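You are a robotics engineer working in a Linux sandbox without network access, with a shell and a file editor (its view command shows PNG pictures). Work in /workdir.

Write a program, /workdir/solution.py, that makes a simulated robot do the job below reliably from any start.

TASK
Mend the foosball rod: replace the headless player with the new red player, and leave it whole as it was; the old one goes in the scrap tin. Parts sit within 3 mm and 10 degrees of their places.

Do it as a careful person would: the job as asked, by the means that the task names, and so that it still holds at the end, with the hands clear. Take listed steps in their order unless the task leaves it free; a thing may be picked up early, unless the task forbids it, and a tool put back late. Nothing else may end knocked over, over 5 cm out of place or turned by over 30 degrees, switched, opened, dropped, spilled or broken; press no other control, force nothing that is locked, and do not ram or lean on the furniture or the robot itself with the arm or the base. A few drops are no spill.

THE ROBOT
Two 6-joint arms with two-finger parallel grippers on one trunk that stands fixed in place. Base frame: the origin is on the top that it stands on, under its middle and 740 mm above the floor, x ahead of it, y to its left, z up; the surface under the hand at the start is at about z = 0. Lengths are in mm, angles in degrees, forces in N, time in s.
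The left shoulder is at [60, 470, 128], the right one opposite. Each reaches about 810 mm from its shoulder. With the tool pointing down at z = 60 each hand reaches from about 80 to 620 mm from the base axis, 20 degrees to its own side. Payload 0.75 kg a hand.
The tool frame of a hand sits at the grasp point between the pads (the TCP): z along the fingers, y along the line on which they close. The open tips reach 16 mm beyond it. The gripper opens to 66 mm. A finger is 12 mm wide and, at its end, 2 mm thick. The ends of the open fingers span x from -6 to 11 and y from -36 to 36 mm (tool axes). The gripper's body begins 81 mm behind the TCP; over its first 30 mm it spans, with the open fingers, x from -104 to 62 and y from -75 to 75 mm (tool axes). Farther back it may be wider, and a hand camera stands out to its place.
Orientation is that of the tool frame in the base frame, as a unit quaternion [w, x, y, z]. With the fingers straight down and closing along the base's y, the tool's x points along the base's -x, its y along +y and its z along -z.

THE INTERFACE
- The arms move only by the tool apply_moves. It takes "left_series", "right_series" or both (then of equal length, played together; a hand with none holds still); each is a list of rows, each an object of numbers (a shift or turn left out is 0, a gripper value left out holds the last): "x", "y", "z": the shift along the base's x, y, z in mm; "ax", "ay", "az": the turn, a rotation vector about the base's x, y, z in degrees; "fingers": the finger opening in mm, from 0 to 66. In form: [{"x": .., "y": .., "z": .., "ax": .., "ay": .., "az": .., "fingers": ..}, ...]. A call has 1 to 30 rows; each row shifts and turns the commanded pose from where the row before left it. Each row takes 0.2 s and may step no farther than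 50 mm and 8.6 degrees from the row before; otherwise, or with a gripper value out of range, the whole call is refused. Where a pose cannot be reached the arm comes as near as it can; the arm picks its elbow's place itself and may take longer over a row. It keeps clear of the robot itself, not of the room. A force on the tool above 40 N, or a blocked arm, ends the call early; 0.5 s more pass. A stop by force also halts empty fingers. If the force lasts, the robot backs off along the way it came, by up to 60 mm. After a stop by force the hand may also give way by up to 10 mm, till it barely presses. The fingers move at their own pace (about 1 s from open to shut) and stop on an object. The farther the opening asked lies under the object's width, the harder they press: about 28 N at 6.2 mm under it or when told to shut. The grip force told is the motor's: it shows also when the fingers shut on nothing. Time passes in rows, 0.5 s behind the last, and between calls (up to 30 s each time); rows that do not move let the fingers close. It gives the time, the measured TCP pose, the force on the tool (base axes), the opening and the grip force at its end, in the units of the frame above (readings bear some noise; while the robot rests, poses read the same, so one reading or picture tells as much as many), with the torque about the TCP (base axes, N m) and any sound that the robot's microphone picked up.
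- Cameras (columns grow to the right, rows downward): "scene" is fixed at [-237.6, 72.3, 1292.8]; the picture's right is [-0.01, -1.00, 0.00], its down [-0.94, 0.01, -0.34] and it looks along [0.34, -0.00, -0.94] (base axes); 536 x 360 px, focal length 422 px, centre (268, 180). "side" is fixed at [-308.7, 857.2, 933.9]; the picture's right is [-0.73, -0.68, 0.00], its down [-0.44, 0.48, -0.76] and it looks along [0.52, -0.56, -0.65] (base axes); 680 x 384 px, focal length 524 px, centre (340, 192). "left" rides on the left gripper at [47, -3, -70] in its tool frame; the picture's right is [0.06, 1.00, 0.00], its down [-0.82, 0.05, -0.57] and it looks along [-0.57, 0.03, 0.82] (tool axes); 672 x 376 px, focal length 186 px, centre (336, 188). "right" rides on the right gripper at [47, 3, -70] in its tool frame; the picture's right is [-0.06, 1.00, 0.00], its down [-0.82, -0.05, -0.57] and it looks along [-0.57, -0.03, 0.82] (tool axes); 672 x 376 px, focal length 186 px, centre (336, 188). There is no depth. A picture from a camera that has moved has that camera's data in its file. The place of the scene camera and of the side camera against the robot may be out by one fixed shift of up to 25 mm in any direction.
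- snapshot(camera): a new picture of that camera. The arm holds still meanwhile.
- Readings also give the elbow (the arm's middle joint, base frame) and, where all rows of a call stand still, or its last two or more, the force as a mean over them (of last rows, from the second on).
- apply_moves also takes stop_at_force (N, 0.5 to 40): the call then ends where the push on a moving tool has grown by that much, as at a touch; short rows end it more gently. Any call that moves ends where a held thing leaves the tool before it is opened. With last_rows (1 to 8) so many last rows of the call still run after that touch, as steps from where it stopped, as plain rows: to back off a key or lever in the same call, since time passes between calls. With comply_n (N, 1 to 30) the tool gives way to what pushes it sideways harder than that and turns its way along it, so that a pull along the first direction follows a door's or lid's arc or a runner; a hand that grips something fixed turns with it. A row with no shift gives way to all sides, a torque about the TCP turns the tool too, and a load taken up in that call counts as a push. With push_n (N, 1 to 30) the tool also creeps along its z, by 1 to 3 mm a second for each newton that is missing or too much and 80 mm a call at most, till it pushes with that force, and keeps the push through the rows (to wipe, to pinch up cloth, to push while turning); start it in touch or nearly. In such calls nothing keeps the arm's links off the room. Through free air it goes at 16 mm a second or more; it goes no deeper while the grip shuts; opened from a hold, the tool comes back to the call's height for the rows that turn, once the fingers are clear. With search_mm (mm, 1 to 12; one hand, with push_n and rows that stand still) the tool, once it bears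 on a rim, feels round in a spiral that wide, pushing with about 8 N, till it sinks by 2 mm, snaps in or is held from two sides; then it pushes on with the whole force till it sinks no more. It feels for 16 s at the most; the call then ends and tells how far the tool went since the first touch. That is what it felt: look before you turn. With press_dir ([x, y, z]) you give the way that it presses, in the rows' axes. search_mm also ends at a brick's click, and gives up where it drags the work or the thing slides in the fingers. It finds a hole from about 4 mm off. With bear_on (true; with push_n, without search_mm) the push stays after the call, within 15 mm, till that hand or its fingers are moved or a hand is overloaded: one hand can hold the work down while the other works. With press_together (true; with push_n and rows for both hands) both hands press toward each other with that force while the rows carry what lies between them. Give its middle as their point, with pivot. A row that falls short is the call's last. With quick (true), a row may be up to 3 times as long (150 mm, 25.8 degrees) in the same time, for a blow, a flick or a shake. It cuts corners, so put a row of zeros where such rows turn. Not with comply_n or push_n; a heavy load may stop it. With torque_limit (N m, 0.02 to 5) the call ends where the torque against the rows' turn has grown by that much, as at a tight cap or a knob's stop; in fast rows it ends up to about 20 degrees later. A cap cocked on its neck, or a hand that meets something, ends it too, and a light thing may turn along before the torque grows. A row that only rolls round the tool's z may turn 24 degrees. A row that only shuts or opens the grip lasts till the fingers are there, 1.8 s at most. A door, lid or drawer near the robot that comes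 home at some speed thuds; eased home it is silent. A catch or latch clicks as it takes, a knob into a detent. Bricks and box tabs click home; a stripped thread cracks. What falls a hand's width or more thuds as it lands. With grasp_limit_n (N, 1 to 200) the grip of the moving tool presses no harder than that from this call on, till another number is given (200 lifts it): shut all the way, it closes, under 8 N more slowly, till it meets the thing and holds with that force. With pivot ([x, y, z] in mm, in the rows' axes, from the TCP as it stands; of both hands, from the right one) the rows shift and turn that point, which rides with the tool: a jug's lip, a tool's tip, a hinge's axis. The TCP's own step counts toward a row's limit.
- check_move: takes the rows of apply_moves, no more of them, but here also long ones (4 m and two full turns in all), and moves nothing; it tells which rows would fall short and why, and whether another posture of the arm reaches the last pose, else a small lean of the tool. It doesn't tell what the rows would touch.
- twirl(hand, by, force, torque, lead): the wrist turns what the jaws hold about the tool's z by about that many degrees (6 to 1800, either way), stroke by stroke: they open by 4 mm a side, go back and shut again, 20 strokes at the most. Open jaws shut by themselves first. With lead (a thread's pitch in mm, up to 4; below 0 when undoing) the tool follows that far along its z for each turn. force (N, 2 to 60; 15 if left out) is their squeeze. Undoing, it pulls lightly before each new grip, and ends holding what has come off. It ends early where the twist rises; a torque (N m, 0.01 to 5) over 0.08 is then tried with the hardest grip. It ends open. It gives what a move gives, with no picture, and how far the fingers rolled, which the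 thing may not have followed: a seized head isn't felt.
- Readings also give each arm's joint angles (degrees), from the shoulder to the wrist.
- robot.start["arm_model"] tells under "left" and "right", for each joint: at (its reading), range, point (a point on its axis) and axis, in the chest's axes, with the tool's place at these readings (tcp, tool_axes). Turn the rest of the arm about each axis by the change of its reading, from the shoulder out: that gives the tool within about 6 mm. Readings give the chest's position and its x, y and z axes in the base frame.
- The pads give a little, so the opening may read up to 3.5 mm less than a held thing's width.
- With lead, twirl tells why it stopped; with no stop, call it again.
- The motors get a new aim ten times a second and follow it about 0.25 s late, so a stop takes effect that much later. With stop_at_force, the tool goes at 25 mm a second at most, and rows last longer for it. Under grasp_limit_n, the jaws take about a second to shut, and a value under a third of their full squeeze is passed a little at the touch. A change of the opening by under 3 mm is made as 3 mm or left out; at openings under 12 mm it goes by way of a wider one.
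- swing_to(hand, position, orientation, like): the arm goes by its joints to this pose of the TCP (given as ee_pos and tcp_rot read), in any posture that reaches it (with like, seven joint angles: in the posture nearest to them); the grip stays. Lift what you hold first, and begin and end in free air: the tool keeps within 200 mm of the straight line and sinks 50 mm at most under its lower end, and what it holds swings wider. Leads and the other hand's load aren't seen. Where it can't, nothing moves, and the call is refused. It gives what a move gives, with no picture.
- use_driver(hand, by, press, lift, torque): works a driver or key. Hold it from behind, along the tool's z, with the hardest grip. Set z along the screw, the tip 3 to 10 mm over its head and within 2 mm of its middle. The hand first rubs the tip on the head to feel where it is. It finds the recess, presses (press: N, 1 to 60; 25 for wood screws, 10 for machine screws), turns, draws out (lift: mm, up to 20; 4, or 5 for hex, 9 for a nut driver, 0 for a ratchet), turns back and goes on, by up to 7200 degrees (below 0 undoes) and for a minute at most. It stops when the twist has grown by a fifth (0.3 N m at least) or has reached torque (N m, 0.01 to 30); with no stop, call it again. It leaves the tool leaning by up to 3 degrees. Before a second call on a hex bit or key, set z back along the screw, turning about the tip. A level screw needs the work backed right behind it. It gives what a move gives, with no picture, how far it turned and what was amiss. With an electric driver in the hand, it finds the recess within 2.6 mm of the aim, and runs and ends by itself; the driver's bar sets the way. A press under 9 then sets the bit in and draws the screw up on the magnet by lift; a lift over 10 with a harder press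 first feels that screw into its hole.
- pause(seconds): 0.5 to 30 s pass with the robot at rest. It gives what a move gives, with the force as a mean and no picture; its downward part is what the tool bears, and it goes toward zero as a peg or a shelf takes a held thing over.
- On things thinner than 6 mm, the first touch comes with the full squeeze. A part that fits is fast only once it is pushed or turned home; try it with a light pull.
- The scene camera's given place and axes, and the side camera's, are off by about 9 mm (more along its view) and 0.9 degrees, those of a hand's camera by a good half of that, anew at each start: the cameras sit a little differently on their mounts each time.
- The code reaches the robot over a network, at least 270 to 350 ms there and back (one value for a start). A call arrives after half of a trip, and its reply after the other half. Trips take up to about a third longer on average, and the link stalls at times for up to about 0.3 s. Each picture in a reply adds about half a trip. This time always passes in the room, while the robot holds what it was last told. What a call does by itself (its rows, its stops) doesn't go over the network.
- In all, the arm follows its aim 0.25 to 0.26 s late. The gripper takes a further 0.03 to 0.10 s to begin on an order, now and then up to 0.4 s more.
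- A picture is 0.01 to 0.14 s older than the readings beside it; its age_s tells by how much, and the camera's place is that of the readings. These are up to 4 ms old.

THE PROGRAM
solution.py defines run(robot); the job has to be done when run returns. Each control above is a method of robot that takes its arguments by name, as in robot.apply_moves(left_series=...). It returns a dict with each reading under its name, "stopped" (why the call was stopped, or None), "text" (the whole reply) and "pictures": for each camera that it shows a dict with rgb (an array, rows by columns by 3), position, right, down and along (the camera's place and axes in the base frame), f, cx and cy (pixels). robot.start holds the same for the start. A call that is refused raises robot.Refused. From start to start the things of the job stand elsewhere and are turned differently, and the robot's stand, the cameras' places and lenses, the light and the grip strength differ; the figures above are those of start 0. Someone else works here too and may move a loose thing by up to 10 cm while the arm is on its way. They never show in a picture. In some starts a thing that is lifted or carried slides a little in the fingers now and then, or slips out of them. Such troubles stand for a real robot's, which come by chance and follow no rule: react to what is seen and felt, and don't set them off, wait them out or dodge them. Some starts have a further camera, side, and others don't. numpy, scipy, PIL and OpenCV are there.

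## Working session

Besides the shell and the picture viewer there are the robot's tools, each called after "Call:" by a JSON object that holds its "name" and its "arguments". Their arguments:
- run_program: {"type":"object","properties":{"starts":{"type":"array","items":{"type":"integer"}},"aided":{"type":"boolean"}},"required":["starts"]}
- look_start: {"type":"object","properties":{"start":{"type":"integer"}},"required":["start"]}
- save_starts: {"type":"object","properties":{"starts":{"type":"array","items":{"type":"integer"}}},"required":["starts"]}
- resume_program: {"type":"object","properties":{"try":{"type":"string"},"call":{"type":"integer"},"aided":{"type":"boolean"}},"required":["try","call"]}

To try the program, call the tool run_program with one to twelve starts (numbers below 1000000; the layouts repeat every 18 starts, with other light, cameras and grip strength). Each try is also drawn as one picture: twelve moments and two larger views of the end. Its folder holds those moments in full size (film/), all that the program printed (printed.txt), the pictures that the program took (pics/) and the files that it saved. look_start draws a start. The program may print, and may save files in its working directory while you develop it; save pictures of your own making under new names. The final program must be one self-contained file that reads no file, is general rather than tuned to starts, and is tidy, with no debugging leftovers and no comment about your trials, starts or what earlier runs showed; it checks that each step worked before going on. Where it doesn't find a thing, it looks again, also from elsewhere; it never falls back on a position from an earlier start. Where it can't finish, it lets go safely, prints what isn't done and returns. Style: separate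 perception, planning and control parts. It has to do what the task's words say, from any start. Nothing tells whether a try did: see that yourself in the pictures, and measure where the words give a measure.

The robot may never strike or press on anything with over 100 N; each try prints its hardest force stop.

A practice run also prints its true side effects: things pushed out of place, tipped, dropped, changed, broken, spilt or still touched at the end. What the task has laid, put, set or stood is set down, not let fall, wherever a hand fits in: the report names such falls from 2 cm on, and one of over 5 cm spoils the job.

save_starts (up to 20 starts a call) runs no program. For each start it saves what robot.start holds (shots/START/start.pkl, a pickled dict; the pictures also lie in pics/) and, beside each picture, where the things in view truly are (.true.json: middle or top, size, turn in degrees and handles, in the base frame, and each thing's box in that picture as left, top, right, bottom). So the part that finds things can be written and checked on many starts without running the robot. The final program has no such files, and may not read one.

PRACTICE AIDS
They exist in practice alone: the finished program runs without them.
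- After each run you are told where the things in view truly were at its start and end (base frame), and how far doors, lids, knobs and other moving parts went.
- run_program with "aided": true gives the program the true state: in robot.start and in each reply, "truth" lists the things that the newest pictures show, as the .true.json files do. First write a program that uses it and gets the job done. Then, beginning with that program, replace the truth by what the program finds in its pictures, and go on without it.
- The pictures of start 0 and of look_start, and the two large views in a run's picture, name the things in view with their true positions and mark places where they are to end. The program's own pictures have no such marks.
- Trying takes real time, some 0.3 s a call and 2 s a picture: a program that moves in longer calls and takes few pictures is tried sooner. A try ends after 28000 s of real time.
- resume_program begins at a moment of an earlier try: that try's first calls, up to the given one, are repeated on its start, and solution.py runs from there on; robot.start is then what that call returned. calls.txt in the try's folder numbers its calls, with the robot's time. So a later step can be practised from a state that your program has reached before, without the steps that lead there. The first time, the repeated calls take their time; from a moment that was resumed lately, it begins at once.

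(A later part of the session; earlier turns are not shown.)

```bash
cd /workdir; cat src/d_world.py
```

```text
class Part:
    """One part. place is "rod", "loose" or "hand", or None while it is lost."""

    def __init__(self, name, kind, T, place):
        self.name, self.kind, self.pose, self.place = name, kind, T, place
        self.grip = self.in_hand = None  # how it was taken, and its pose in the tool's frame
        self.for_rod = kind is not HEADLESS
        self.doubtful = False  # whether it has only been seen from afar where it lies
        self.lost_at = T[:3, 3]  # its last certain place, while it is lost or doubtful
        self.mirages = []  # spots at which something else looked like it
        self.failed_grips = 0

    def solids(self):
        return placed(self.kind.solids, self.pose)

    def middle(self):
        return apply(self.pose, self.kind.middle)

    def heights(self):
        """The heights of its lowest and its highest point."""
        z = apply(self.pose, self.kind.corners)[:, 2]
        return z.min(), z.max()


class Bench:
    """What is known of the things on the table."""

    CELL, CORNER, SHAPE = 10.0, np.array([-200.0, -800.0]), (95, 161)

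    def __init__(self, stand):
        self.stand, self.tin = stand, None
        self.stack = [Part(name, kind, raised(stand, seat), "rod") for name, kind, seat in STACK]
        self.new = Part("new player", PLAYER, stand, None)
        self.cells = lattice(*map(range, self.SHAPE), [0]) * self.CELL + [*self.CORNER, 0]
        self.bare, self.tall = np.zeros(self.SHAPE, bool), np.zeros((0, 3))
        self.taken = []  # spots that turned out not to be bare

    def move_stand(self, stand):
        self.stand = stand
        for part, (_, _, seat) in zip(self.stack, STACK):
            part.pose = raised(stand, seat)

    def parts(self, *places, but=None):
        return [part for part in [*self.stack, self.new] if part.place in places and part is not but]

    def solids(self, *places, but=None):
        return [solid for part in self.parts(*places, but=but) for solid in part.solids()]

    def held(self):
        return next(iter(self.parts("hand")), None)

    def rod(self, but=None):
        return placed(VICE, self.stand) + self.solids("rod", but=but)

    def from_rod(self, point):
        return apart(point, self.stand[:3, 3])

    def next_seat(self, but=None):
        """The height at which the next part sits on the rod."""
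        return STACK[len(self.parts("rod", but=but))][2]

    def in_tin(self, spot):
        return self.tin is not None and (np.abs(apply(inv(self.tin), spot)) < TIN)[:2].all()

    def ground(self, spot):
        """The point on the table, the tin's floor or the vice's plate under a spot."""
        on_plate = (np.abs(apply(inv(self.stand), spot)) < PLATE)[:2].all()
        return np.r_[spot[:2], TIN_FLOOR if self.in_tin(spot) else PLATE[2] if on_plate else 0.0]

    def obstacles(self, but=None):
        points = [apply(self.stand, VICE_SKIN), self.tall]
        points += [apply(part.pose, part.kind.skin) for part in self.parts("rod", "loose", but=but)]
        return np.vstack(points + ([] if self.tin is None else [apply(self.tin, TIN_RIM)]))

    def chart(self, views):
        """Notes where the table is bare, and takes large pale things on it for tall ones."""
        pale = np.zeros(self.SHAPE, bool)
        for view in views:
            near = np.linalg.norm(self.cells - view.pose[:3, 3], axis=1) < 800
            shown = (near & view.shows(self.cells, view.fingers + self.rod())).reshape(self.SHAPE)
            pixels = view.project(self.cells).reshape(*self.SHAPE, 2)
            self.bare |= shown & (sample(view.mask("wood"), pixels) > 0.9)
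            pale |= shown & (sample(view.mask("white"), pixels) > 0.5)
        known = [np.linalg.norm(self.cells - spot, axis=1) < 130 for spot in (self.tin[:3, 3], np.zeros(3))]
        tall = np.uint8(pale & ~self.bare & ~np.any(known, axis=0).reshape(self.SHAPE))
        tall = cv2.morphologyEx(tall, cv2.MORPH_CLOSE, np.ones((3, 3), np.uint8))
        tall = cv2.morphologyEx(tall, cv2.MORPH_OPEN, np.ones((6, 6), np.uint8))
        edge = self.cells[(tall > cv2.erode(tall, np.ones((3, 3), np.uint8))).ravel()][::3]
        self.tall = (edge[:, None] + np.arange(10, 280, 30)[:, None] * UP).reshape(-1, 3)

    def bare_share(self, spot, radius):
        return self.bare.ravel()[np.linalg.norm(self.cells[:, :2] - spot[:2], axis=1) < radius].mean()


class Eye:
    """Keeps the bench and a hand's true pose up to date with that hand's camera."""

    def __init__(self, robot, arm, calibration, bench):
        self.robot, self.arm, self.calibration, self.bench = robot, arm, calibration, bench
        self.first = View(robot.start["pictures"][arm.side])
        self.told = inv(arm.pose) @ self.first.pose
        self.mount, self.mount_quality = fit_mount(self.first, self.told, arm.gap)
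        self.first.reading = arm.pose, arm.q, arm.gap

    def snapshot(self):
        view = View(self.robot.snapshot(camera=self.arm.side)["pictures"][self.arm.side])
        self.arm.locate(view.pose @ inv(self.told))
        view.reading = self.arm.pose, self.arm.q, self.arm.gap
        if self.mount_quality < 0.75 and self.arm.gap > 60:
            self.mount, self.mount_quality = fit_mount(view, self.told, self.arm.gap)
        return self.place_camera(view)

    def place_camera(self, view):
        read, q, gap = view.reading
        view.hand = self.calibration.true(read, q)
        view.pose, view.fingers = view.hand @ self.mount, placed(fingers_at(gap), view.hand)
        for part in self.bench.parts("hand"):
            part.pose = view.hand @ part.in_hand
        return view

    def around(self, view, but=None):
        """The known solids in a picture, besides the stand and the tin."""
        return view.fingers + TRUNK + self.bench.solids("hand", "loose", but=but)

    def known(self, view, but=None):
        """All known solids in a picture."""
        tin = [] if self.bench.tin is None else placed(TIN_SHEETS, self.bench.tin)
        return self.around(view, but) + self.bench.rod(but) + tin

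    def look(self, rough=False):
        view = self.snapshot()
        view.anchored = self.anchor(view, rough) or not rough and self.anchor(view, True)
        return view

    def anchor(self, view, rough):
        """Learns the hand's true pose from how the picture shows the vice and the rod."""
        rod, others, frame = self.bench.rod(), self.around(view), pose(view.hand[:3, 3])
        if not view.shows(apply(self.bench.stand, [[0, 0, 7.5], [0, 0, 90]]), view.fingers).any():
            return False
        slide = Sketch(view, rod, others).slide(frame, (5, 5, 4, 3, 3, 3), 8) if rough else np.eye(4)
        slack = (8, 8, 6, 3, 3, 3) if rough else (3, 3, 3, 1, 1, 1)
        fit = Fit(view, placed(rod, slide), slide @ frame, slack, others, (8, 6, 4, 3, 2, 2))
        if fit.quality < (0.7 if rough else 0.6) or fit.count < 80:
            return False
        self.calibration.learn(*view.reading[:2], inv(fit.motion @ slide) @ view.hand, fit.information)
        self.place_camera(view)
        return True

    def meet_stand(self, view, first):
        """Starts the calibration on the stand, if the picture shows it. The first eye says where that is."""
        bench = self.bench
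        yaws = range(0, 360, 45) if first else heading(bench.stand[:3, 0]) + np.array([0, 15, -15])
        seen = spot_stand(view, placed(bench.rod(), inv(bench.stand)), yaws, view.fingers)
        if seen is None or seen.quality < 0.6:
            return False
        if first:
            bench.move_stand(pose(apply(seen.pose, ROD_TOP * UP) * [1, 1, 0], spin(heading(seen.pose[:3, 0]))))
        self.calibration.restart(bench.stand[:3, 3])
        self.calibration.learn(*view.reading[:2], bench.stand @ inv(seen.pose) @ view.hand, 0.3 * np.eye(6))
        if not self.anchor(self.place_camera(view), False):
            self.calibration.restart(bench.stand[:3, 3])
        return bool(self.calibration.sights)

    def see_held(self, view, part, just_taken=False):
        """Measures how a part sits in the fingers, in which it may have slid."""
        kind, others, guess = part.kind, self.known(view, part), view.hand @ part.in_hand
        solids, twist = kind.pinched(self.arm.gap), 0.01 if kind.round else 0.7
        frame = pose(apply(view.hand, PINCH * UP), view.hand[:3, :3])
        slack = (1.2, 0.7, 0.7, 0.2, 0.4, twist) if just_taken else (1.0, 0.7, 1.2, 0.2, 1.2, twist)
        seen = Sighting(view, solids, guess, frame, slack, others)
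        for slide in (4, 9):
            if seen.quality < 0.7:
                spread = (slide, 0.5, slide, 0.1, 2.5 * slide, 0.1)
                again = Sighting(view, solids, guess, frame, (3, 0.7, 3, 0.5, 5, twist), others, spread)
                seen = again if again.merit > seen.merit + (0.08 if again.quality > 0.6 else 0.2) else seen
        if seen.quality < 0.35:
            return False
        part.pose, part.in_hand = seen.pose, inv(view.hand) @ seen.pose
        return True

    def see_on_rod(self, view, part, heights, quality=0.45):
        """Looks for a part on the rod at about these heights."""
        others, kind = self.known(view, part), part.kind
        guess = likeliest(view, kind.solids, [raised(self.bench.stand, z) for z in heights], others)
        slack = (0.7, 0.7, 2, 0.3, 0.3, 0.01 if kind.round else 4)
        seen = Sighting(view, kind.solids, guess, guess, slack, others)
        if seen.quality < quality or seen.body < 0.6:
            return False
        part.pose, part.place, part.doubtful = seen.pose, "rod", False
        return True

    def see_topmost(self, view, part):
        """Looks for a part on the rod: on its seat, or else higher up."""
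        seat = self.bench.next_seat(part)
        return (self.see_on_rod(view, part, [seat], 0.62)
                or self.see_on_rod(view, part, np.arange(seat, ROD_TOP - 4, 6), 0.55))

    def see_in_place(self, view, part):
        """Looks for a loose part where it was."""
        others = self.known(view, part)
        for rough in (False, True):
            seen = spot_lying(view, part.kind, part.pose, others, rough)
            if seen.merit > 0.72:
                part.pose = seen.pose
                return True
        return False

    def see_anywhere(self, views, part):
        """Looks for a loose part all over these pictures, preferring what is near its last place."""
        def middle(seen):
            return apply(seen.pose, part.kind.middle)

        sightings = [seen for view in views
                     for seen in spot_parts(view, part.kind, self.known(view, part), self.bench.ground)
                     if all(apart(middle(seen), mirage) > 15 for mirage in part.mirages)]
        if sightings:
            part.pose = max(sightings, key=lambda seen: seen.merit - apart(middle(seen), part.lost_at) / 2000).pose
            part.place, part.doubtful, part.failed_grips = "loose", True, 0
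        return bool(sightings)

    def misses(self, view, part):
        """Whether the picture shows that a loose part is not where it was."""
        sketch = Sketch(view, part.solids(), self.known(view, part))
        return sketch.shown > 0.3 and sketch.agreement(np.eye(4)[None])[0, 0] < 0.5

    def sees_bare(self, view, T, kind):
        """Whether the table is bare under and round a part at pose T, as far as the picture shows."""
        middle, radius = apply(T, kind.corners.mean(axis=0)) * [1, 1, 0], 22 if kind.round else 58
        points = middle + lattice(*[np.arange(-radius, radius, 3)] * 2, [0])
        outside = np.abs(apply(inv(T), points) - kind.box.mean(axis=0)) - np.ptp(kind.box, axis=0) / 2
        points = points[(outside.max(axis=1) < 10) & view.shows(points, self.known(view))]
        return len(points) < 10 or sample(view.mask("wood"), view.project(points)[None]).mean() > 0.8

    def see_tin(self, views):
        """Looks for the tin all over these pictures."""
        seen = best_of(filter(None, (spot_tin(view, self.around(view) + self.bench.rod()) for view in views)), 0)
        if seen:
            self.bench.tin = seen.pose
        return seen is not None

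    def see_tin_in_place(self, view):
        """Looks for the tin where it was, and takes it to be there if that place is hidden."""
        seen = follow_tin(view, self.bench.tin, self.around(view) + self.bench.rod())
        if seen.score > 0.8 and seen.quality > 0.55:
            self.bench.tin = seen.pose
            return True
        return seen.shown < 0.3

    def hints(self, spot):
        """Rough places at which the fixed cameras show what spot(view, others) looks for."""
        bench, places = self.bench, []
        for camera in ("scene", "side"):
            if camera in self.robot.start["pictures"]:
                view = View(self.robot.snapshot(camera=camera)["pictures"][camera])
                stand = spot_stand(view, placed(bench.rod(), inv(bench.stand)), [heading(bench.stand[:3, 0])])
                if stand and apart(stand.pose[:3, 3], bench.stand[:3, 3]) < 80:
                    view.pose = shifted(view.pose, (bench.stand[:3, 3] - stand.pose[:3, 3]) * [1, 1, 0])
                others = TRUNK + bench.rod() + bench.solids("loose")
                places += [seen.pose[:3, 3] for seen in spot(view, others) if seen]
        return places
```

```bash
cd /workdir; cat src/e_plan.py
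```

```text
# ======================================================================
# Planning
# ======================================================================

PALM = np.array([[(-21, -76, -111), (21, 76, -77)], [(21, -25, -100), (62, 25, -74)],
                 [(-40, -27, -145), (20, 27, -92)], [(-106, -30, -148), (-52, 30, -103)],
                 [(-36, -36, -236), (36, 36, -138)]], float)
PALM_CORNERS = np.vstack([lattice(*box.T) for box in PALM])
HOVER = 55.0  # from how high over its place the hand comes down to the table


def hand_boxes(gap):
    """The hand as boxes in the tool's frame, each a low and a high corner."""
    finger = [(6, 5, 2, TIP), (11, 11, -14, 2), (19, 21, -36, -14), (26, 29, -81, -36)]
    return np.vstack([PALM, [np.sort([(-x, side * gap / 2, low), (x, side * (gap / 2 + y), high)], axis=0)
                             for x, y, low, high in finger for side in (-1, 1)]])


def lowest_finger(T, gap):
    return min(apply(T, (WEDGE + [0, gap / 2, 0]) * [1, side, 1])[:, 2].min() for side in (-1, 1))


def from_boxes(points, boxes):
    out = np.abs(points[:, None] - boxes.mean(axis=1)) - (boxes[:, 1] - boxes[:, 0]) / 2
    return np.linalg.norm(np.maximum(out, 0), axis=2).min(axis=1)


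def from_segment(points, a, b):
    along = np.clip((points - a) @ (b - a) / ((b - a) @ (b - a)), 0, 1)
    return np.linalg.norm(points - a - along[:, None] * (b - a), axis=1)


class Space:
    """Tells how much room the arm has among the things, at one opening and with one load."""

    def __init__(self, kin, obstacles, gap, held=None):
        self.kin, self.obstacles, self.boxes, self.held = kin, obstacles, hand_boxes(gap), held
        x, y, _ = kin.shoulder
        plate = [(x + 85 * np.cos(a), y + 85 * np.sin(a), 0, 18) for a in np.arange(24) * np.pi / 12]
        column = [(x, y, z, 52) for z in range(20, 140, 25)]
        mast = [(0, 0, z, 52 if z < 110 else 26) for z in range(20, 620, 25)]
        self.own = np.array(plate + column + mast, float)
        self.barred = np.array([x, y, 20])  # the robot keeps its hand 124 mm from here

    def room(self, T, q):
        shoulder, elbow, wrist = self.kin.chain(q)[2][[1, 2, 4]]
        links = min(from_segment(self.obstacles, *link).min() for link in ((shoulder, elbow), (elbow, wrist))) - 42
        near = self.obstacles[np.linalg.norm(self.obstacles - apply(T, -100 * UP), axis=1) < 215]
        balls = np.vstack([np.c_[near, np.ones(len(near))], self.own,
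                           np.c_[np.linspace(shoulder, elbow, 8), np.full(8, 28.0)]])
        points = apply(inv(T), balls[:, :3])
        distance = from_boxes(points, self.boxes)
        if self.held is not None:
            load = from_boxes(apply(inv(self.held.in_hand), points), self.held.kind.box[None])
            distance = np.minimum(distance, load)
        allowed = 3 * (from_boxes(apply(inv(T), self.barred[None]), self.boxes)[0] - 124)
        return min(links, allowed, (distance - balls[:, 3]).min(), apply(T, PALM_CORNERS)[:, 2].min(), 60.0)

    def room_at(self, T):
        q = self.kin.solve(T)
        return -1.0 if q is None else self.room(T, q)

    def room_down_to(self, T):
        """The least room on the way along the fingers down to pose T."""
        least = 60.0
        for share in (0, 1, 0.3, 0.6):
            least = min(least, self.room_at(backed(T, share * HOVER)))
            if least <= 0:
                break
        return least

    def route(self, start, q_start, goal):
        """Joint angles, the last for pose goal, between which the arm can sweep freely."""
        q_goal = self.kin.solve(goal)
        if q_goal is None or self.room(goal, q_goal) <= 0:
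            raise NoWay("a pose is out of the arm's reach")
        ends = [(start[:3, 3], self.room(start, q_start)), (goal[:3, 3], self.room(goal, q_goal))]
        floor = min(start[2, 3], goal[2, 3], 85) - 3

        def free(a, b, slope):
            for q in np.linspace(a, b, int(self.way(a, b) / 14) + 2):
                T = self.kin.forward(q)
                need = min(28, *(room - 2 + slope * norm(T[:3, 3] - end) for end, room in ends))
                if T[2, 3] < floor or self.room(T, q) < need:
                    return False
            return True

        if free(q_start, q_goal, 0.25):
            return [q_goal]
        nodes = np.array([q_start, q_goal])
        for spread, slope in ((110, 0.25), (220, 0.25), (160, 0.1), (300, 0.03)):
            nodes = np.array([*nodes, *self.stopovers(q_start, q_goal, spread)])
            chain = self.shortest(nodes, partial(free, slope=slope))
            if chain:
                return list(nodes[chain[1:]])
        raise NoWay("there is no free way for the arm")

    def shortest(self, nodes, free):
        """The shortest chain of free sweeps from the first of these postures to the second, or None."""
        cost, checked = self.way(nodes[:, None], nodes) + 40, set()
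        for _ in range(4 * len(nodes)):
            before = dijkstra(cost, indices=1, return_predecessors=True)[1]
            if before[0] < 0:
                break
            chain = [0]
            while chain[-1] != 1:
                chain.append(before[chain[-1]])
            for i, j in zip(chain, chain[1:]):
                if (i, j) not in checked and not free(nodes[i], nodes[j]):
                    cost[i, j] = cost[j, i] = np.inf
                    break
                checked.add((i, j))
            else:
                return chain
        return None

    @staticmethod
    def way(a, b):
        """About how far the hand moves between two sets of joint angles."""
        return np.linalg.norm((a - b) * [7, 7, 6, 3, 3, 2], axis=-1)

    def stopovers(self, q_start, q_goal, spread):
        """Roomy postures above, beside and between the two ends of a way."""
        poses = [at_height(self.kin.forward(q), z) for q in (q_start, q_goal) for z in RANDOM.uniform(100, 330, 5)]
        for share in np.clip(RANDOM.uniform(-0.6, 1.6, 70), 0, 1):
            T = self.kin.forward(q_start + share * (q_goal - q_start))
            rise = (345 - T[2, 3]) * RANDOM.uniform() ** (spread / 110)
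            straighten = turn_between(T[:3, 2], -UP) * RANDOM.uniform()
            poses.append(stepped(T, np.r_[RANDOM.uniform(-spread, spread, 2), rise, straighten]))
        postures = [(T, self.kin.solve(T)) for T in poses]
        return [q for T, q in postures if q is not None and self.room(T, q) > 22]


class Grip:
    """A way to take a part at a point, across its direction across. The closing fingers turn it by misfit."""

    def __init__(self, part, point, axes, width, across=None, spare=22.0):
        across = axes[:, 1] if across is None else across * np.sign(across @ axes[:, 1])
        self.misfit = norm(turn_between(across, axes[:, 1]))
        self.width, self.gap = width, width + spare + self.misfit / 2
        self.pose = pose(point, axes) @ pose(-PINCH * UP)
        self.on_part, self.across = inv(part.pose) @ self.pose, part.pose[:3, :3].T @ across

    def closed(self, H):
        """The pose H of the part in the hand, once the fingers have centred and straightened it."""
        pinch = apply(H @ self.on_part, PINCH * UP)
        turn = rot(turn_between(H[:3, :3] @ self.across, [0, 1, 0]))
        return pose(pinch * [1, 0, 1], turn) @ pose(-pinch) @ H


def slant(kind, bore):
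    """The angle by which a hand has to lean for a part to stand upright, if its bore lies so in the tool's frame."""
    angle = norm(turn_between(bore, -UP))
    return min(angle, 180 - angle) if kind.reversible else angle


class Planner:
    """Chooses grips, places and lookouts for one arm."""

    def __init__(self, kin, bench):
        self.kin, self.bench = kin, bench

    def space(self, gap, but=None):
        return Space(self.kin, self.bench.obstacles(but), gap, None if but else self.bench.held())

    def outward(self, spot):
        return heading(spot - self.kin.shoulder)

    def distance(self, spot):
        return apart(spot, self.kin.shoulder)

    def facing(self):
        """The hand's yaw for work on the rod."""
        yaw = heading(self.bench.stand[:3, 0])
        return yaw if abs(wrap(yaw - self.outward(self.bench.stand[:3, 3]))) < 90 else wrap(yaw + 180)

    def over_rod(self, T):
        """Pose T, raised so far that the palm stays over the end of the rod."""
        end = apply(self.bench.stand, lattice((-4, 4), (-4, 4), (ROD_TOP - 20, ROD_TOP)))
        while from_boxes(apply(inv(T), end), PALM).min() < 2:
            T = raised(T, 0.5)
        return T

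    def at_rod(self, part, z):
        """The pose of the hand that holds a part on the rod's axis at height z."""
        place, hand = raised(self.bench.stand, z), inv(part.in_hand)
        turn = self.facing() + 90 - heading((place @ hand)[:3, 1]) if part.kind.round else 0
        return place @ pose(R=spin(turn)) @ hand

    def suits_rod(self, kind, H):
        """Whether a part that has pose H in the hand can go on the rod without a new grip."""
        yaw = heading((self.bench.stand @ inv(H))[:3, 1]) - 90
        return slant(kind, H[:3, 2]) < 10 and (kind.round or abs(wrap(yaw - self.facing())) < 45)

    # ---- Taking

    def grip_options(self, part):
        """All ways to take a loose part."""
        kind, middle, (length, side, bore) = part.kind, part.middle(), part.pose[:3, :3].T
        standing, leans = abs(bore[2]) > 0.7, (0, 15, -15, 28, -28, 42, -38)
        point, yaws = middle + (kind.pinch - kind.height / 2) * UP, heading(length) + np.array([0, 180])
        if kind.round and standing:
            return [Grip(part, point, tool_axes(self.facing() + turn, lean), kind.width)
                    for turn in range(0, 360, 30) for lean in leans]
        if kind.round:
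            return [Grip(part, middle, tool_axes(heading(bore) + turn, lean), kind.width)
                    for turn in (0, 180) for lean in (45, 38, -38, -30, 20, 0)]
        misfits = ((0, 0), (20, 0), (-20, 0), (0, 14), (0, -14))
        if standing:
            return [Grip(part, point, tool_axes(yaw + twist, lean, roll), kind.width, side)
                    for yaw in yaws for lean in leans for twist, roll in misfits]
        grips = [Grip(part, middle, tool_axes(yaw + twist, lean), kind.height, bore)
                 for yaw in yaws for lean in (0, 25, -25) for twist in (0, 20, -20)]
        if kind is PLAYER:
            head = apply(part.pose, HEAD)
            grips += [Grip(part, head, tool_axes(yaw, 0, roll), 18.4, spare=10) for yaw in yaws for roll in (12, -12)]
        return grips

    def awkwardness(self, part, grip):
        H = inv(grip.on_part)
        tilt = slant(part.kind, H[:3, 2]) if part.for_rod else norm(turn_between(grip.pose[:3, 2], -UP))
        yaw = wrap(heading(grip.pose[:3, 1]) - 90 - self.outward(part.middle()))
        regrasp = part.for_rod and not self.suits_rod(part.kind, grip.closed(H))
        return 10 * regrasp + tilt / 4 + abs(yaw) / 35 + grip.misfit / 2.5

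    def grips(self, part, limit=np.inf):
        """The grips for a part that have room and are less awkward than limit, the handiest first."""
        if part.place == "rod":
            grip = Grip(part, apply(part.pose, part.kind.pinch * UP), tool_axes(self.facing()), part.kind.width)
            grip.pose = self.over_rod(grip.pose)
            return [grip] if self.kin.solve(at_height(grip.pose, ROD_TOP + 50)) is not None else []
        options = [(self.awkwardness(part, grip), grip) for grip in self.grip_options(part)]
        floor, ranked = part.heights()[0], []
        for cost, grip in sorted(options, key=lambda option: option[0]):
            if cost < limit and lowest_finger(grip.pose, grip.gap) > floor + 1:
                room = self.space(grip.gap, but=part).room_down_to(grip.pose)
                if room > 4:
                    ranked.append((cost + 2 * max(0.0, 14 - room), grip))
                    ranked.sort(key=lambda entry: entry[0])
                    limit = min(limit, ranked[0][0] + 4 + 3 * part.failed_grips)
        return [grip for cost, grip in ranked if cost < limit]

    # ---- Setting down

    def stances(self, part):
        """Leans of the hand at which a held part comes to rest when let go: upright first, if it is for the rod."""
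        kind, R = part.kind, part.in_hand[:3, :3]
        turns = [turn_between(up, -UP) for up in kind.ups(R, -UP)]
        for turn in turns if part.for_rod else sorted(turns, key=norm):
            for shortfall in (0, 8, 15, 22, 28):
                lean = rot(turn * max(0.0, 1 - shortfall / max(norm(turn), 1e-9)))
                T = kind.resting(np.zeros(3), tool_axes(0) @ lean @ R) @ inv(part.in_hand)
                if T[2, 2] < -0.6 and lowest_finger(T, part.grip.gap) > 0.5 and apply(T, PALM_CORNERS)[:, 2].min() > 13:
                    yield lean
                    break

    def spots(self, part, taker, near):
        """Bare spots on the table near the vice and near a point, handy for this arm and the taker, the best first."""
        bench, vice = self.bench, self.bench.stand[:3, 3]
        loose = [other.middle() for other in bench.parts("loose")]
        shunned = [(other, 105) for other in loose] + [(np.zeros(3), 200), (self.kin.shoulder, 200)]
        if taker is self:
            shunned.append(((vice + bench.tin[:3, 3]) / 2, 140))  # kept for handing over

        def cost(spot):
            crowding = sum(max(0.0, radius - apart(spot, other)) for other, radius in shunned) + max(0.0, -spot[0])
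            stretch = max(abs(planner.distance(spot) - 360) for planner in (self, taker))
            way = (bench.from_rod(spot) + apart(spot, near)) / 2
            return way + stretch + 1.5 * crowding + 150 * (1 - bench.bare_share(spot, 110))

        spots = [vice + [x, y, 0] for x, y in lattice(*[range(-300, 301, 25)] * 2) if 100 < np.hypot(x, y) < 300]
        spots = [spot for spot in spots if bench.bare_share(spot, 35 if part.kind.round else 65) > 0.95
                 and max(self.distance(spot), taker.distance(spot)) < 570
                 and all(apart(spot, other) > 60 for other in bench.taken + loose)]
        return sorted(spots, key=cost)[:40]

    def parkings(self, part, taker, near):
        """Poses at which to let a held part go on the table, such that the taker gets a good grip on it."""
        kind, space, spots, tried = part.kind, self.space(part.grip.gap), self.spots(part, taker, near), []
        turns = sorted(range(-150, 181, 30), key=abs)
        for lean in self.stances(part):
            for (least, limit), spot, turn in itertools.product(((24, 3), (12, 9), (8, np.inf)), spots, turns):
                R = tool_axes(self.facing() + turn) @ lean @ part.in_hand[:3, :3]
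                T, lying = kind.resting(spot, R), part.for_rod and R[2, 2] < 0.7
                if (all(apart(spot, other) > 60 for other in tried) and space.room_down_to(T @ inv(part.in_hand)) > least
                        and taker.grips(Part(part.name, kind, kind.settled(spot, R), "loose"), limit + 22 * lying)):
                    tried.append(spot)
                    yield T

    def scrapping(self, part):
        """The pose at which to let a held part go on the floor of the tin."""
        kind, space, tin = part.kind, self.space(part.grip.gap), self.bench.tin
        lean, options = next(self.stances(part), np.eye(3)), []
        for turn, x in itertools.product(range(-90, 91, 15), (0, -15, 15)):
            R = tool_axes(self.outward(tin[:3, 3]) + turn) @ lean @ part.in_hand[:3, :3]
            T = kind.resting(apply(tin, [x, 0, TIN_FLOOR]) - R @ (kind.box.mean(axis=0) - kind.middle) * [1, 1, 0], R)
            options.append((min(space.room_down_to(T @ inv(part.in_hand)), 16) - abs(turn) / 45 - abs(x) / 10, T))
        merit, T = max(options, key=lambda option: option[0])
        if merit < 4:
            raise Setback("the hand finds no room at the scrap tin")
        return T

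    # ---- Looking

    def lookout(self, target, yaws, heights):
        """A pose from which the camera looks down on target, or None."""
        space, outward = self.space(66), self.outward(target)
        for back, yaw, z in itertools.product((30, 110, 200, 280), yaws, heights):
            for way in (yaw, yaw + np.clip(wrap(outward - yaw), -40, 40)):
                T = pose([*(target - spin(way) @ [back, 0, 0])[:2], z], tool_axes(yaw))
                if back < z + 100 and space.room_at(T) > 25:
                    return T
        return None

    def lookouts(self, targets, heights, turns=(0,)):
        """Lookouts on these places, from each of these sides."""
        for target, turn in itertools.product(targets, turns):
            T = self.lookout(target, self.outward(target) + turn + np.array([0, 30, -30, 70, -70]), heights)
            if T is not None:
                yield T

    def all_over(self):
        """Places that cover the table within reach."""
        inward = -np.sign(self.kin.shoulder[1])
        fans = ((270, (100, 55, 10)), (480, (-15, 15, 45, 75, 100)))
        return [self.kin.shoulder + spin(inward * angle) @ [out, 0, 0] for out, angles in fans for angle in angles]
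```

```bash
cd /workdir; cat src/f_control.py
```

```text
# ======================================================================
# Control
# ======================================================================

class Friction:
    """Learns by how much each joint stays behind its aim, as it rises and as it falls."""

    USUAL = np.array([[0.2, 0.3, 0.1, 0.4, 0.5, 0.3], [-0.2, -1.8, -1.0, -0.4, -0.2, -0.3]])
    SPREAD = np.array([0.15, 0.7, 0.6, 0.25, 0.3, 0.2])
    NOISE = np.array([0.12, 0.15, 0.15, 0.2, 0.17, 0.2])

    def __init__(self):
        self.notes = [np.zeros((0, 6)) for _ in range(6)]

    @staticmethod
    def place(q):
        return q[[1, 2, 4]] / 30.0

    def learn(self, q, way, lag, run):
        for j in np.flatnonzero(way):
            usual = self.USUAL[int(way[j] < 0), j]
            note = [*self.place(q), way[j], lag[j] - usual, self.NOISE[j] * (1 if run[j] > 0.6 else 1.8)]
            self.notes[j] = np.vstack([self.notes[j][-59:], note])

    def lead(self, q):
        lead = self.USUAL.copy()
        for j, notes in enumerate(self.notes):
            asked = np.array([[*self.place(q), way] for way in (1, -1)])
            both = np.vstack([asked, notes[:, :4]])
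            near = np.exp(-0.5 * ((both[:, None, :3] - both[:, :3]) ** 2).sum(axis=2))
            K = self.SPREAD[j] ** 2 * (0.5 + 0.5 * near) * (0.7 + 0.3 * np.outer(both[:, 3], both[:, 3]))
            if len(notes):
                lead[:, j] += K[:2, 2:] @ np.linalg.solve(K[2:, 2:] + np.diag(notes[:, 5] ** 2), notes[:, 4])
        return lead


class Arm:
    """Moves one arm in the frame of its own readings, with each joint's aim leading by its friction."""

    STICKS = np.array([0.0, 0.0, 0.0, 0.4, 0.2, 0.6])

    def __init__(self, robot, side):
        self.robot, self.side = robot, side
        start = robot.start
        chest = pose(start["chest position"], np.array(start["chest axes"]).T)
        self.kin, self.friction = Kinematics(start["arm_model"][side], chest), Friction()
        self.sounds = ""
        self.note(start)
        self.aim = self.pose.copy()

    def note(self, reply):
        w, x, y, z = reply[self.side + "_tcp_rot"]
        self.gap = reply[self.side + "_finger_gap"]
        self.force = np.array(reply[self.side + "_wrist_force"])
        self.sounds += str(reply.get("heard") or "")
        self.q = np.array(reply[self.side + "_joint angles"])[Kinematics.JOINTS]
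        self.locate(pose(reply[self.side + "_ee_pos"], Rotation.from_quat([x, y, z, w]).as_matrix()))

    def locate(self, T):
        self.pose = T
        q = self.kin.inverse(T, self.q)
        if q is not None:
            self.q = q

    def send(self, aims, fingers=None, rest=0, **options):
        """Plays a series of aims, a row each."""
        rows = []
        for aim in aims:
            step = step_between(self.aim, aim)
            count = max(1, int(np.ceil(max(norm(step[:3]) / 49, norm(step[3:]) / 8.4))))
            rows += [dict(zip(("x", "y", "z", "ax", "ay", "az"), map(float, step / count))) for _ in range(count)]
            self.aim = aim
        rows += [{"x": 0.0} for _ in range(rest)]
        if fingers is not None:
            rows[0]["fingers"] = float(fingers)
        for first in range(0, len(rows), 30):
            reply = self.robot.apply_moves(**{self.side + "_series": rows[first:first + 30]}, **options)
            self.note(reply)
            if reply["stopped"] or "out of reach" in reply["text"]:
                self.aim, self.friction = self.pose.copy(), Friction()
                raise Setback(f"the arm stopped: {reply['stopped'] or 'it gets no farther'}")

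    def follow(self, path, learn=True, **options):
        """Runs through the joint angles of path, one set a row."""
        q_aim = self.kin.inverse(self.aim, self.q)
        q_aim = self.q.copy() if q_aim is None else q_aim
        leads = np.linspace(self.friction.lead(path[0]), self.friction.lead(path[-1]), len(path))
        last, way, run, aims = self.q.copy(), np.zeros(6), np.zeros(6), []
        for q, lead in zip(path, leads):
            change = q - last
            moves = (np.abs(change) > 0.04) | (change * way > 0)
            run = np.where(moves, np.abs(change) + run * (change * way > 0), run)
            way, last = np.where(moves, np.sign(change), way), np.where(moves, q, last)
            q_aim = np.where(moves, q + np.where(way > 0, lead[0], lead[1]), q_aim)
            aims.append(self.kin.forward(q_aim))
        self.send(aims, rest=1, **options)
        if learn:
            self.friction.learn(self.q, way, q_aim - self.q, run)

    @staticmethod
    def shares(rows, ease):
        """The shares of a way that is so many rows long at which its rows end."""
        ends = [rows - left for left in ((0.6, 0.2) if ease else ()) if left < 0.7 * rows] + [rows]
        return np.r_[np.linspace(0, ends[0], int(np.ceil(ends[0])) + 1)[1:-1], ends] / rows

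    def line(self, goal, pace, **options):
        """Goes straight to a pose, at most pace mm a row. Wrist joints that would only stick are left alone."""
        step, q, path = step_between(self.pose, goal), self.q, []
        poses = [stepped(self.pose, step * share)
                 for share in self.shares(max(norm(step[:3]) / pace, norm(step[3:]) / 7, 0.01), pace > 6)]
        for T in poses:
            q = self.kin.inverse(T, q)
            if q is None or self.kin.margin(q) < 1:
                raise NoWay("a pose is out of the arm's reach")
            path.append(q)
        idle = np.abs(np.array(path) - self.q).max(axis=0) < self.STICKS
        for q, T in zip(path, poses):
            q[idle] = self.q[idle]
            now, J, _ = self.kin.chain(q)
            q[:3] += np.linalg.solve(J[:3, :3], T[:3, 3] - now[:3, 3])
        self.follow(path, **options)

    def sweep(self, postures, **options):
        """Goes by its joints through these postures, slowing at each."""
        path, last = [], self.q
        for q in postures:
            poses = [self.kin.forward(between) for between in np.linspace(last, q, 9)]
            steps = np.array([step_between(a, b) for a, b in zip(poses, poses[1:])])
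            rows = 8 * (np.linalg.norm(steps.reshape(-1, 2, 3), axis=2) / [38, 7.5]).max()
            path += [last + (q - last) * share for share in self.shares(max(rows, 0.01), True)]
            last = q
        self.follow(path, **options)


class Hand:
    """Moves the hand in the true frame."""

    def __init__(self, arm, calibration, planner):
        self.arm, self.calibration, self.planner, self.bench = arm, calibration, planner, planner.bench

    def pose(self):
        return self.calibration.true(self.arm.pose, self.arm.q)

    def miss(self, goal):
        return self.pose()[:3, 3] - goal[:3, 3]

    def move(self, goal, pace=20.0, **options):
        options.setdefault("learn", not self.threaded())
        self.arm.line(self.calibration.reading(goal, self.arm.q)[0], pace, **options)

    def travel(self, goal, fingers=None):
        """Goes to a pose by a free way."""
        kin, start = self.arm.kin, self.pose()
        q = kin.inverse(start, self.arm.q)
        route = self.planner.space(max(self.arm.gap, fingers or 0)).route(start, self.arm.q if q is None else q, goal)
        self.arm.sweep([self.calibration.reading(kin.forward(q), q)[1] for q in route], fingers=fingers)

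    def threaded(self):
        """Whether the hand holds a part that is on the rod."""
        held = self.bench.held()
        if held is None:
            return False
        mouth = (self.pose() @ held.in_hand)[:3, 3]
        return self.bench.from_rod(mouth) < 8 and mouth[2] < ROD_TOP

    def rise(self):
        """Draws back till fingers and load are over the rod, or over the parts on the table."""
        now, held = self.pose(), self.bench.held()
        tips = apply(now, TIP * UP)
        lowest = tips[2] if held is None else apply(now @ held.in_hand, held.kind.corners)[:, 2].min()
        at_rod = self.bench.from_rod(tips) < 30
        height = (ROD_TOP + (22 if held else 30) if at_rod else HOVER) - lowest
        if height < 8:
            return
        space, pace = self.planner.space(self.arm.gap), 12 if self.threaded() else 20
        goals = [raised(now, height)] if at_rod else [backed(now, height), raised(now, height)]
        goal = max(goals, key=lambda T: min(space.room_at(T), 3))
        for extra in (0, 15, 30):
            self.move(raised(goal, extra), pace)
            if self.miss(goal)[2] > -12:
                return
        raise Setback("the hand is stuck")

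    def touch_down(self, goal, deepest):
        """Lowers the hand to a pose, and below it till it bears on something."""
        self.move(raised(goal, 7), 14)
        for z in np.r_[2.0, np.arange(-1.5, -deepest - 0.1, -2.5)]:
            self.move(raised(goal, z), 4, learn=False)
            if z < 0 and self.miss(goal)[2] - z > 1.8:
                break

    def press(self, top, steps, sound):
        """Presses straight down on what it touches at pose top, harder at each step, till it hears this sound."""
        for step in steps:
            if sound in self.arm.sounds or self.miss(top)[2] < -8:
                break
            drift = self.miss(top) * [1, 1, 0]
            self.arm.send([shifted(self.arm.aim, -step * UP - 0.5 * drift)], rest=1)

    def fingers(self, gap, squeeze=200.0):
        self.arm.send([], fingers=gap, rest=3, grasp_limit_n=squeeze)

    def holds(self):
        return self.arm.gap > 10.5
```

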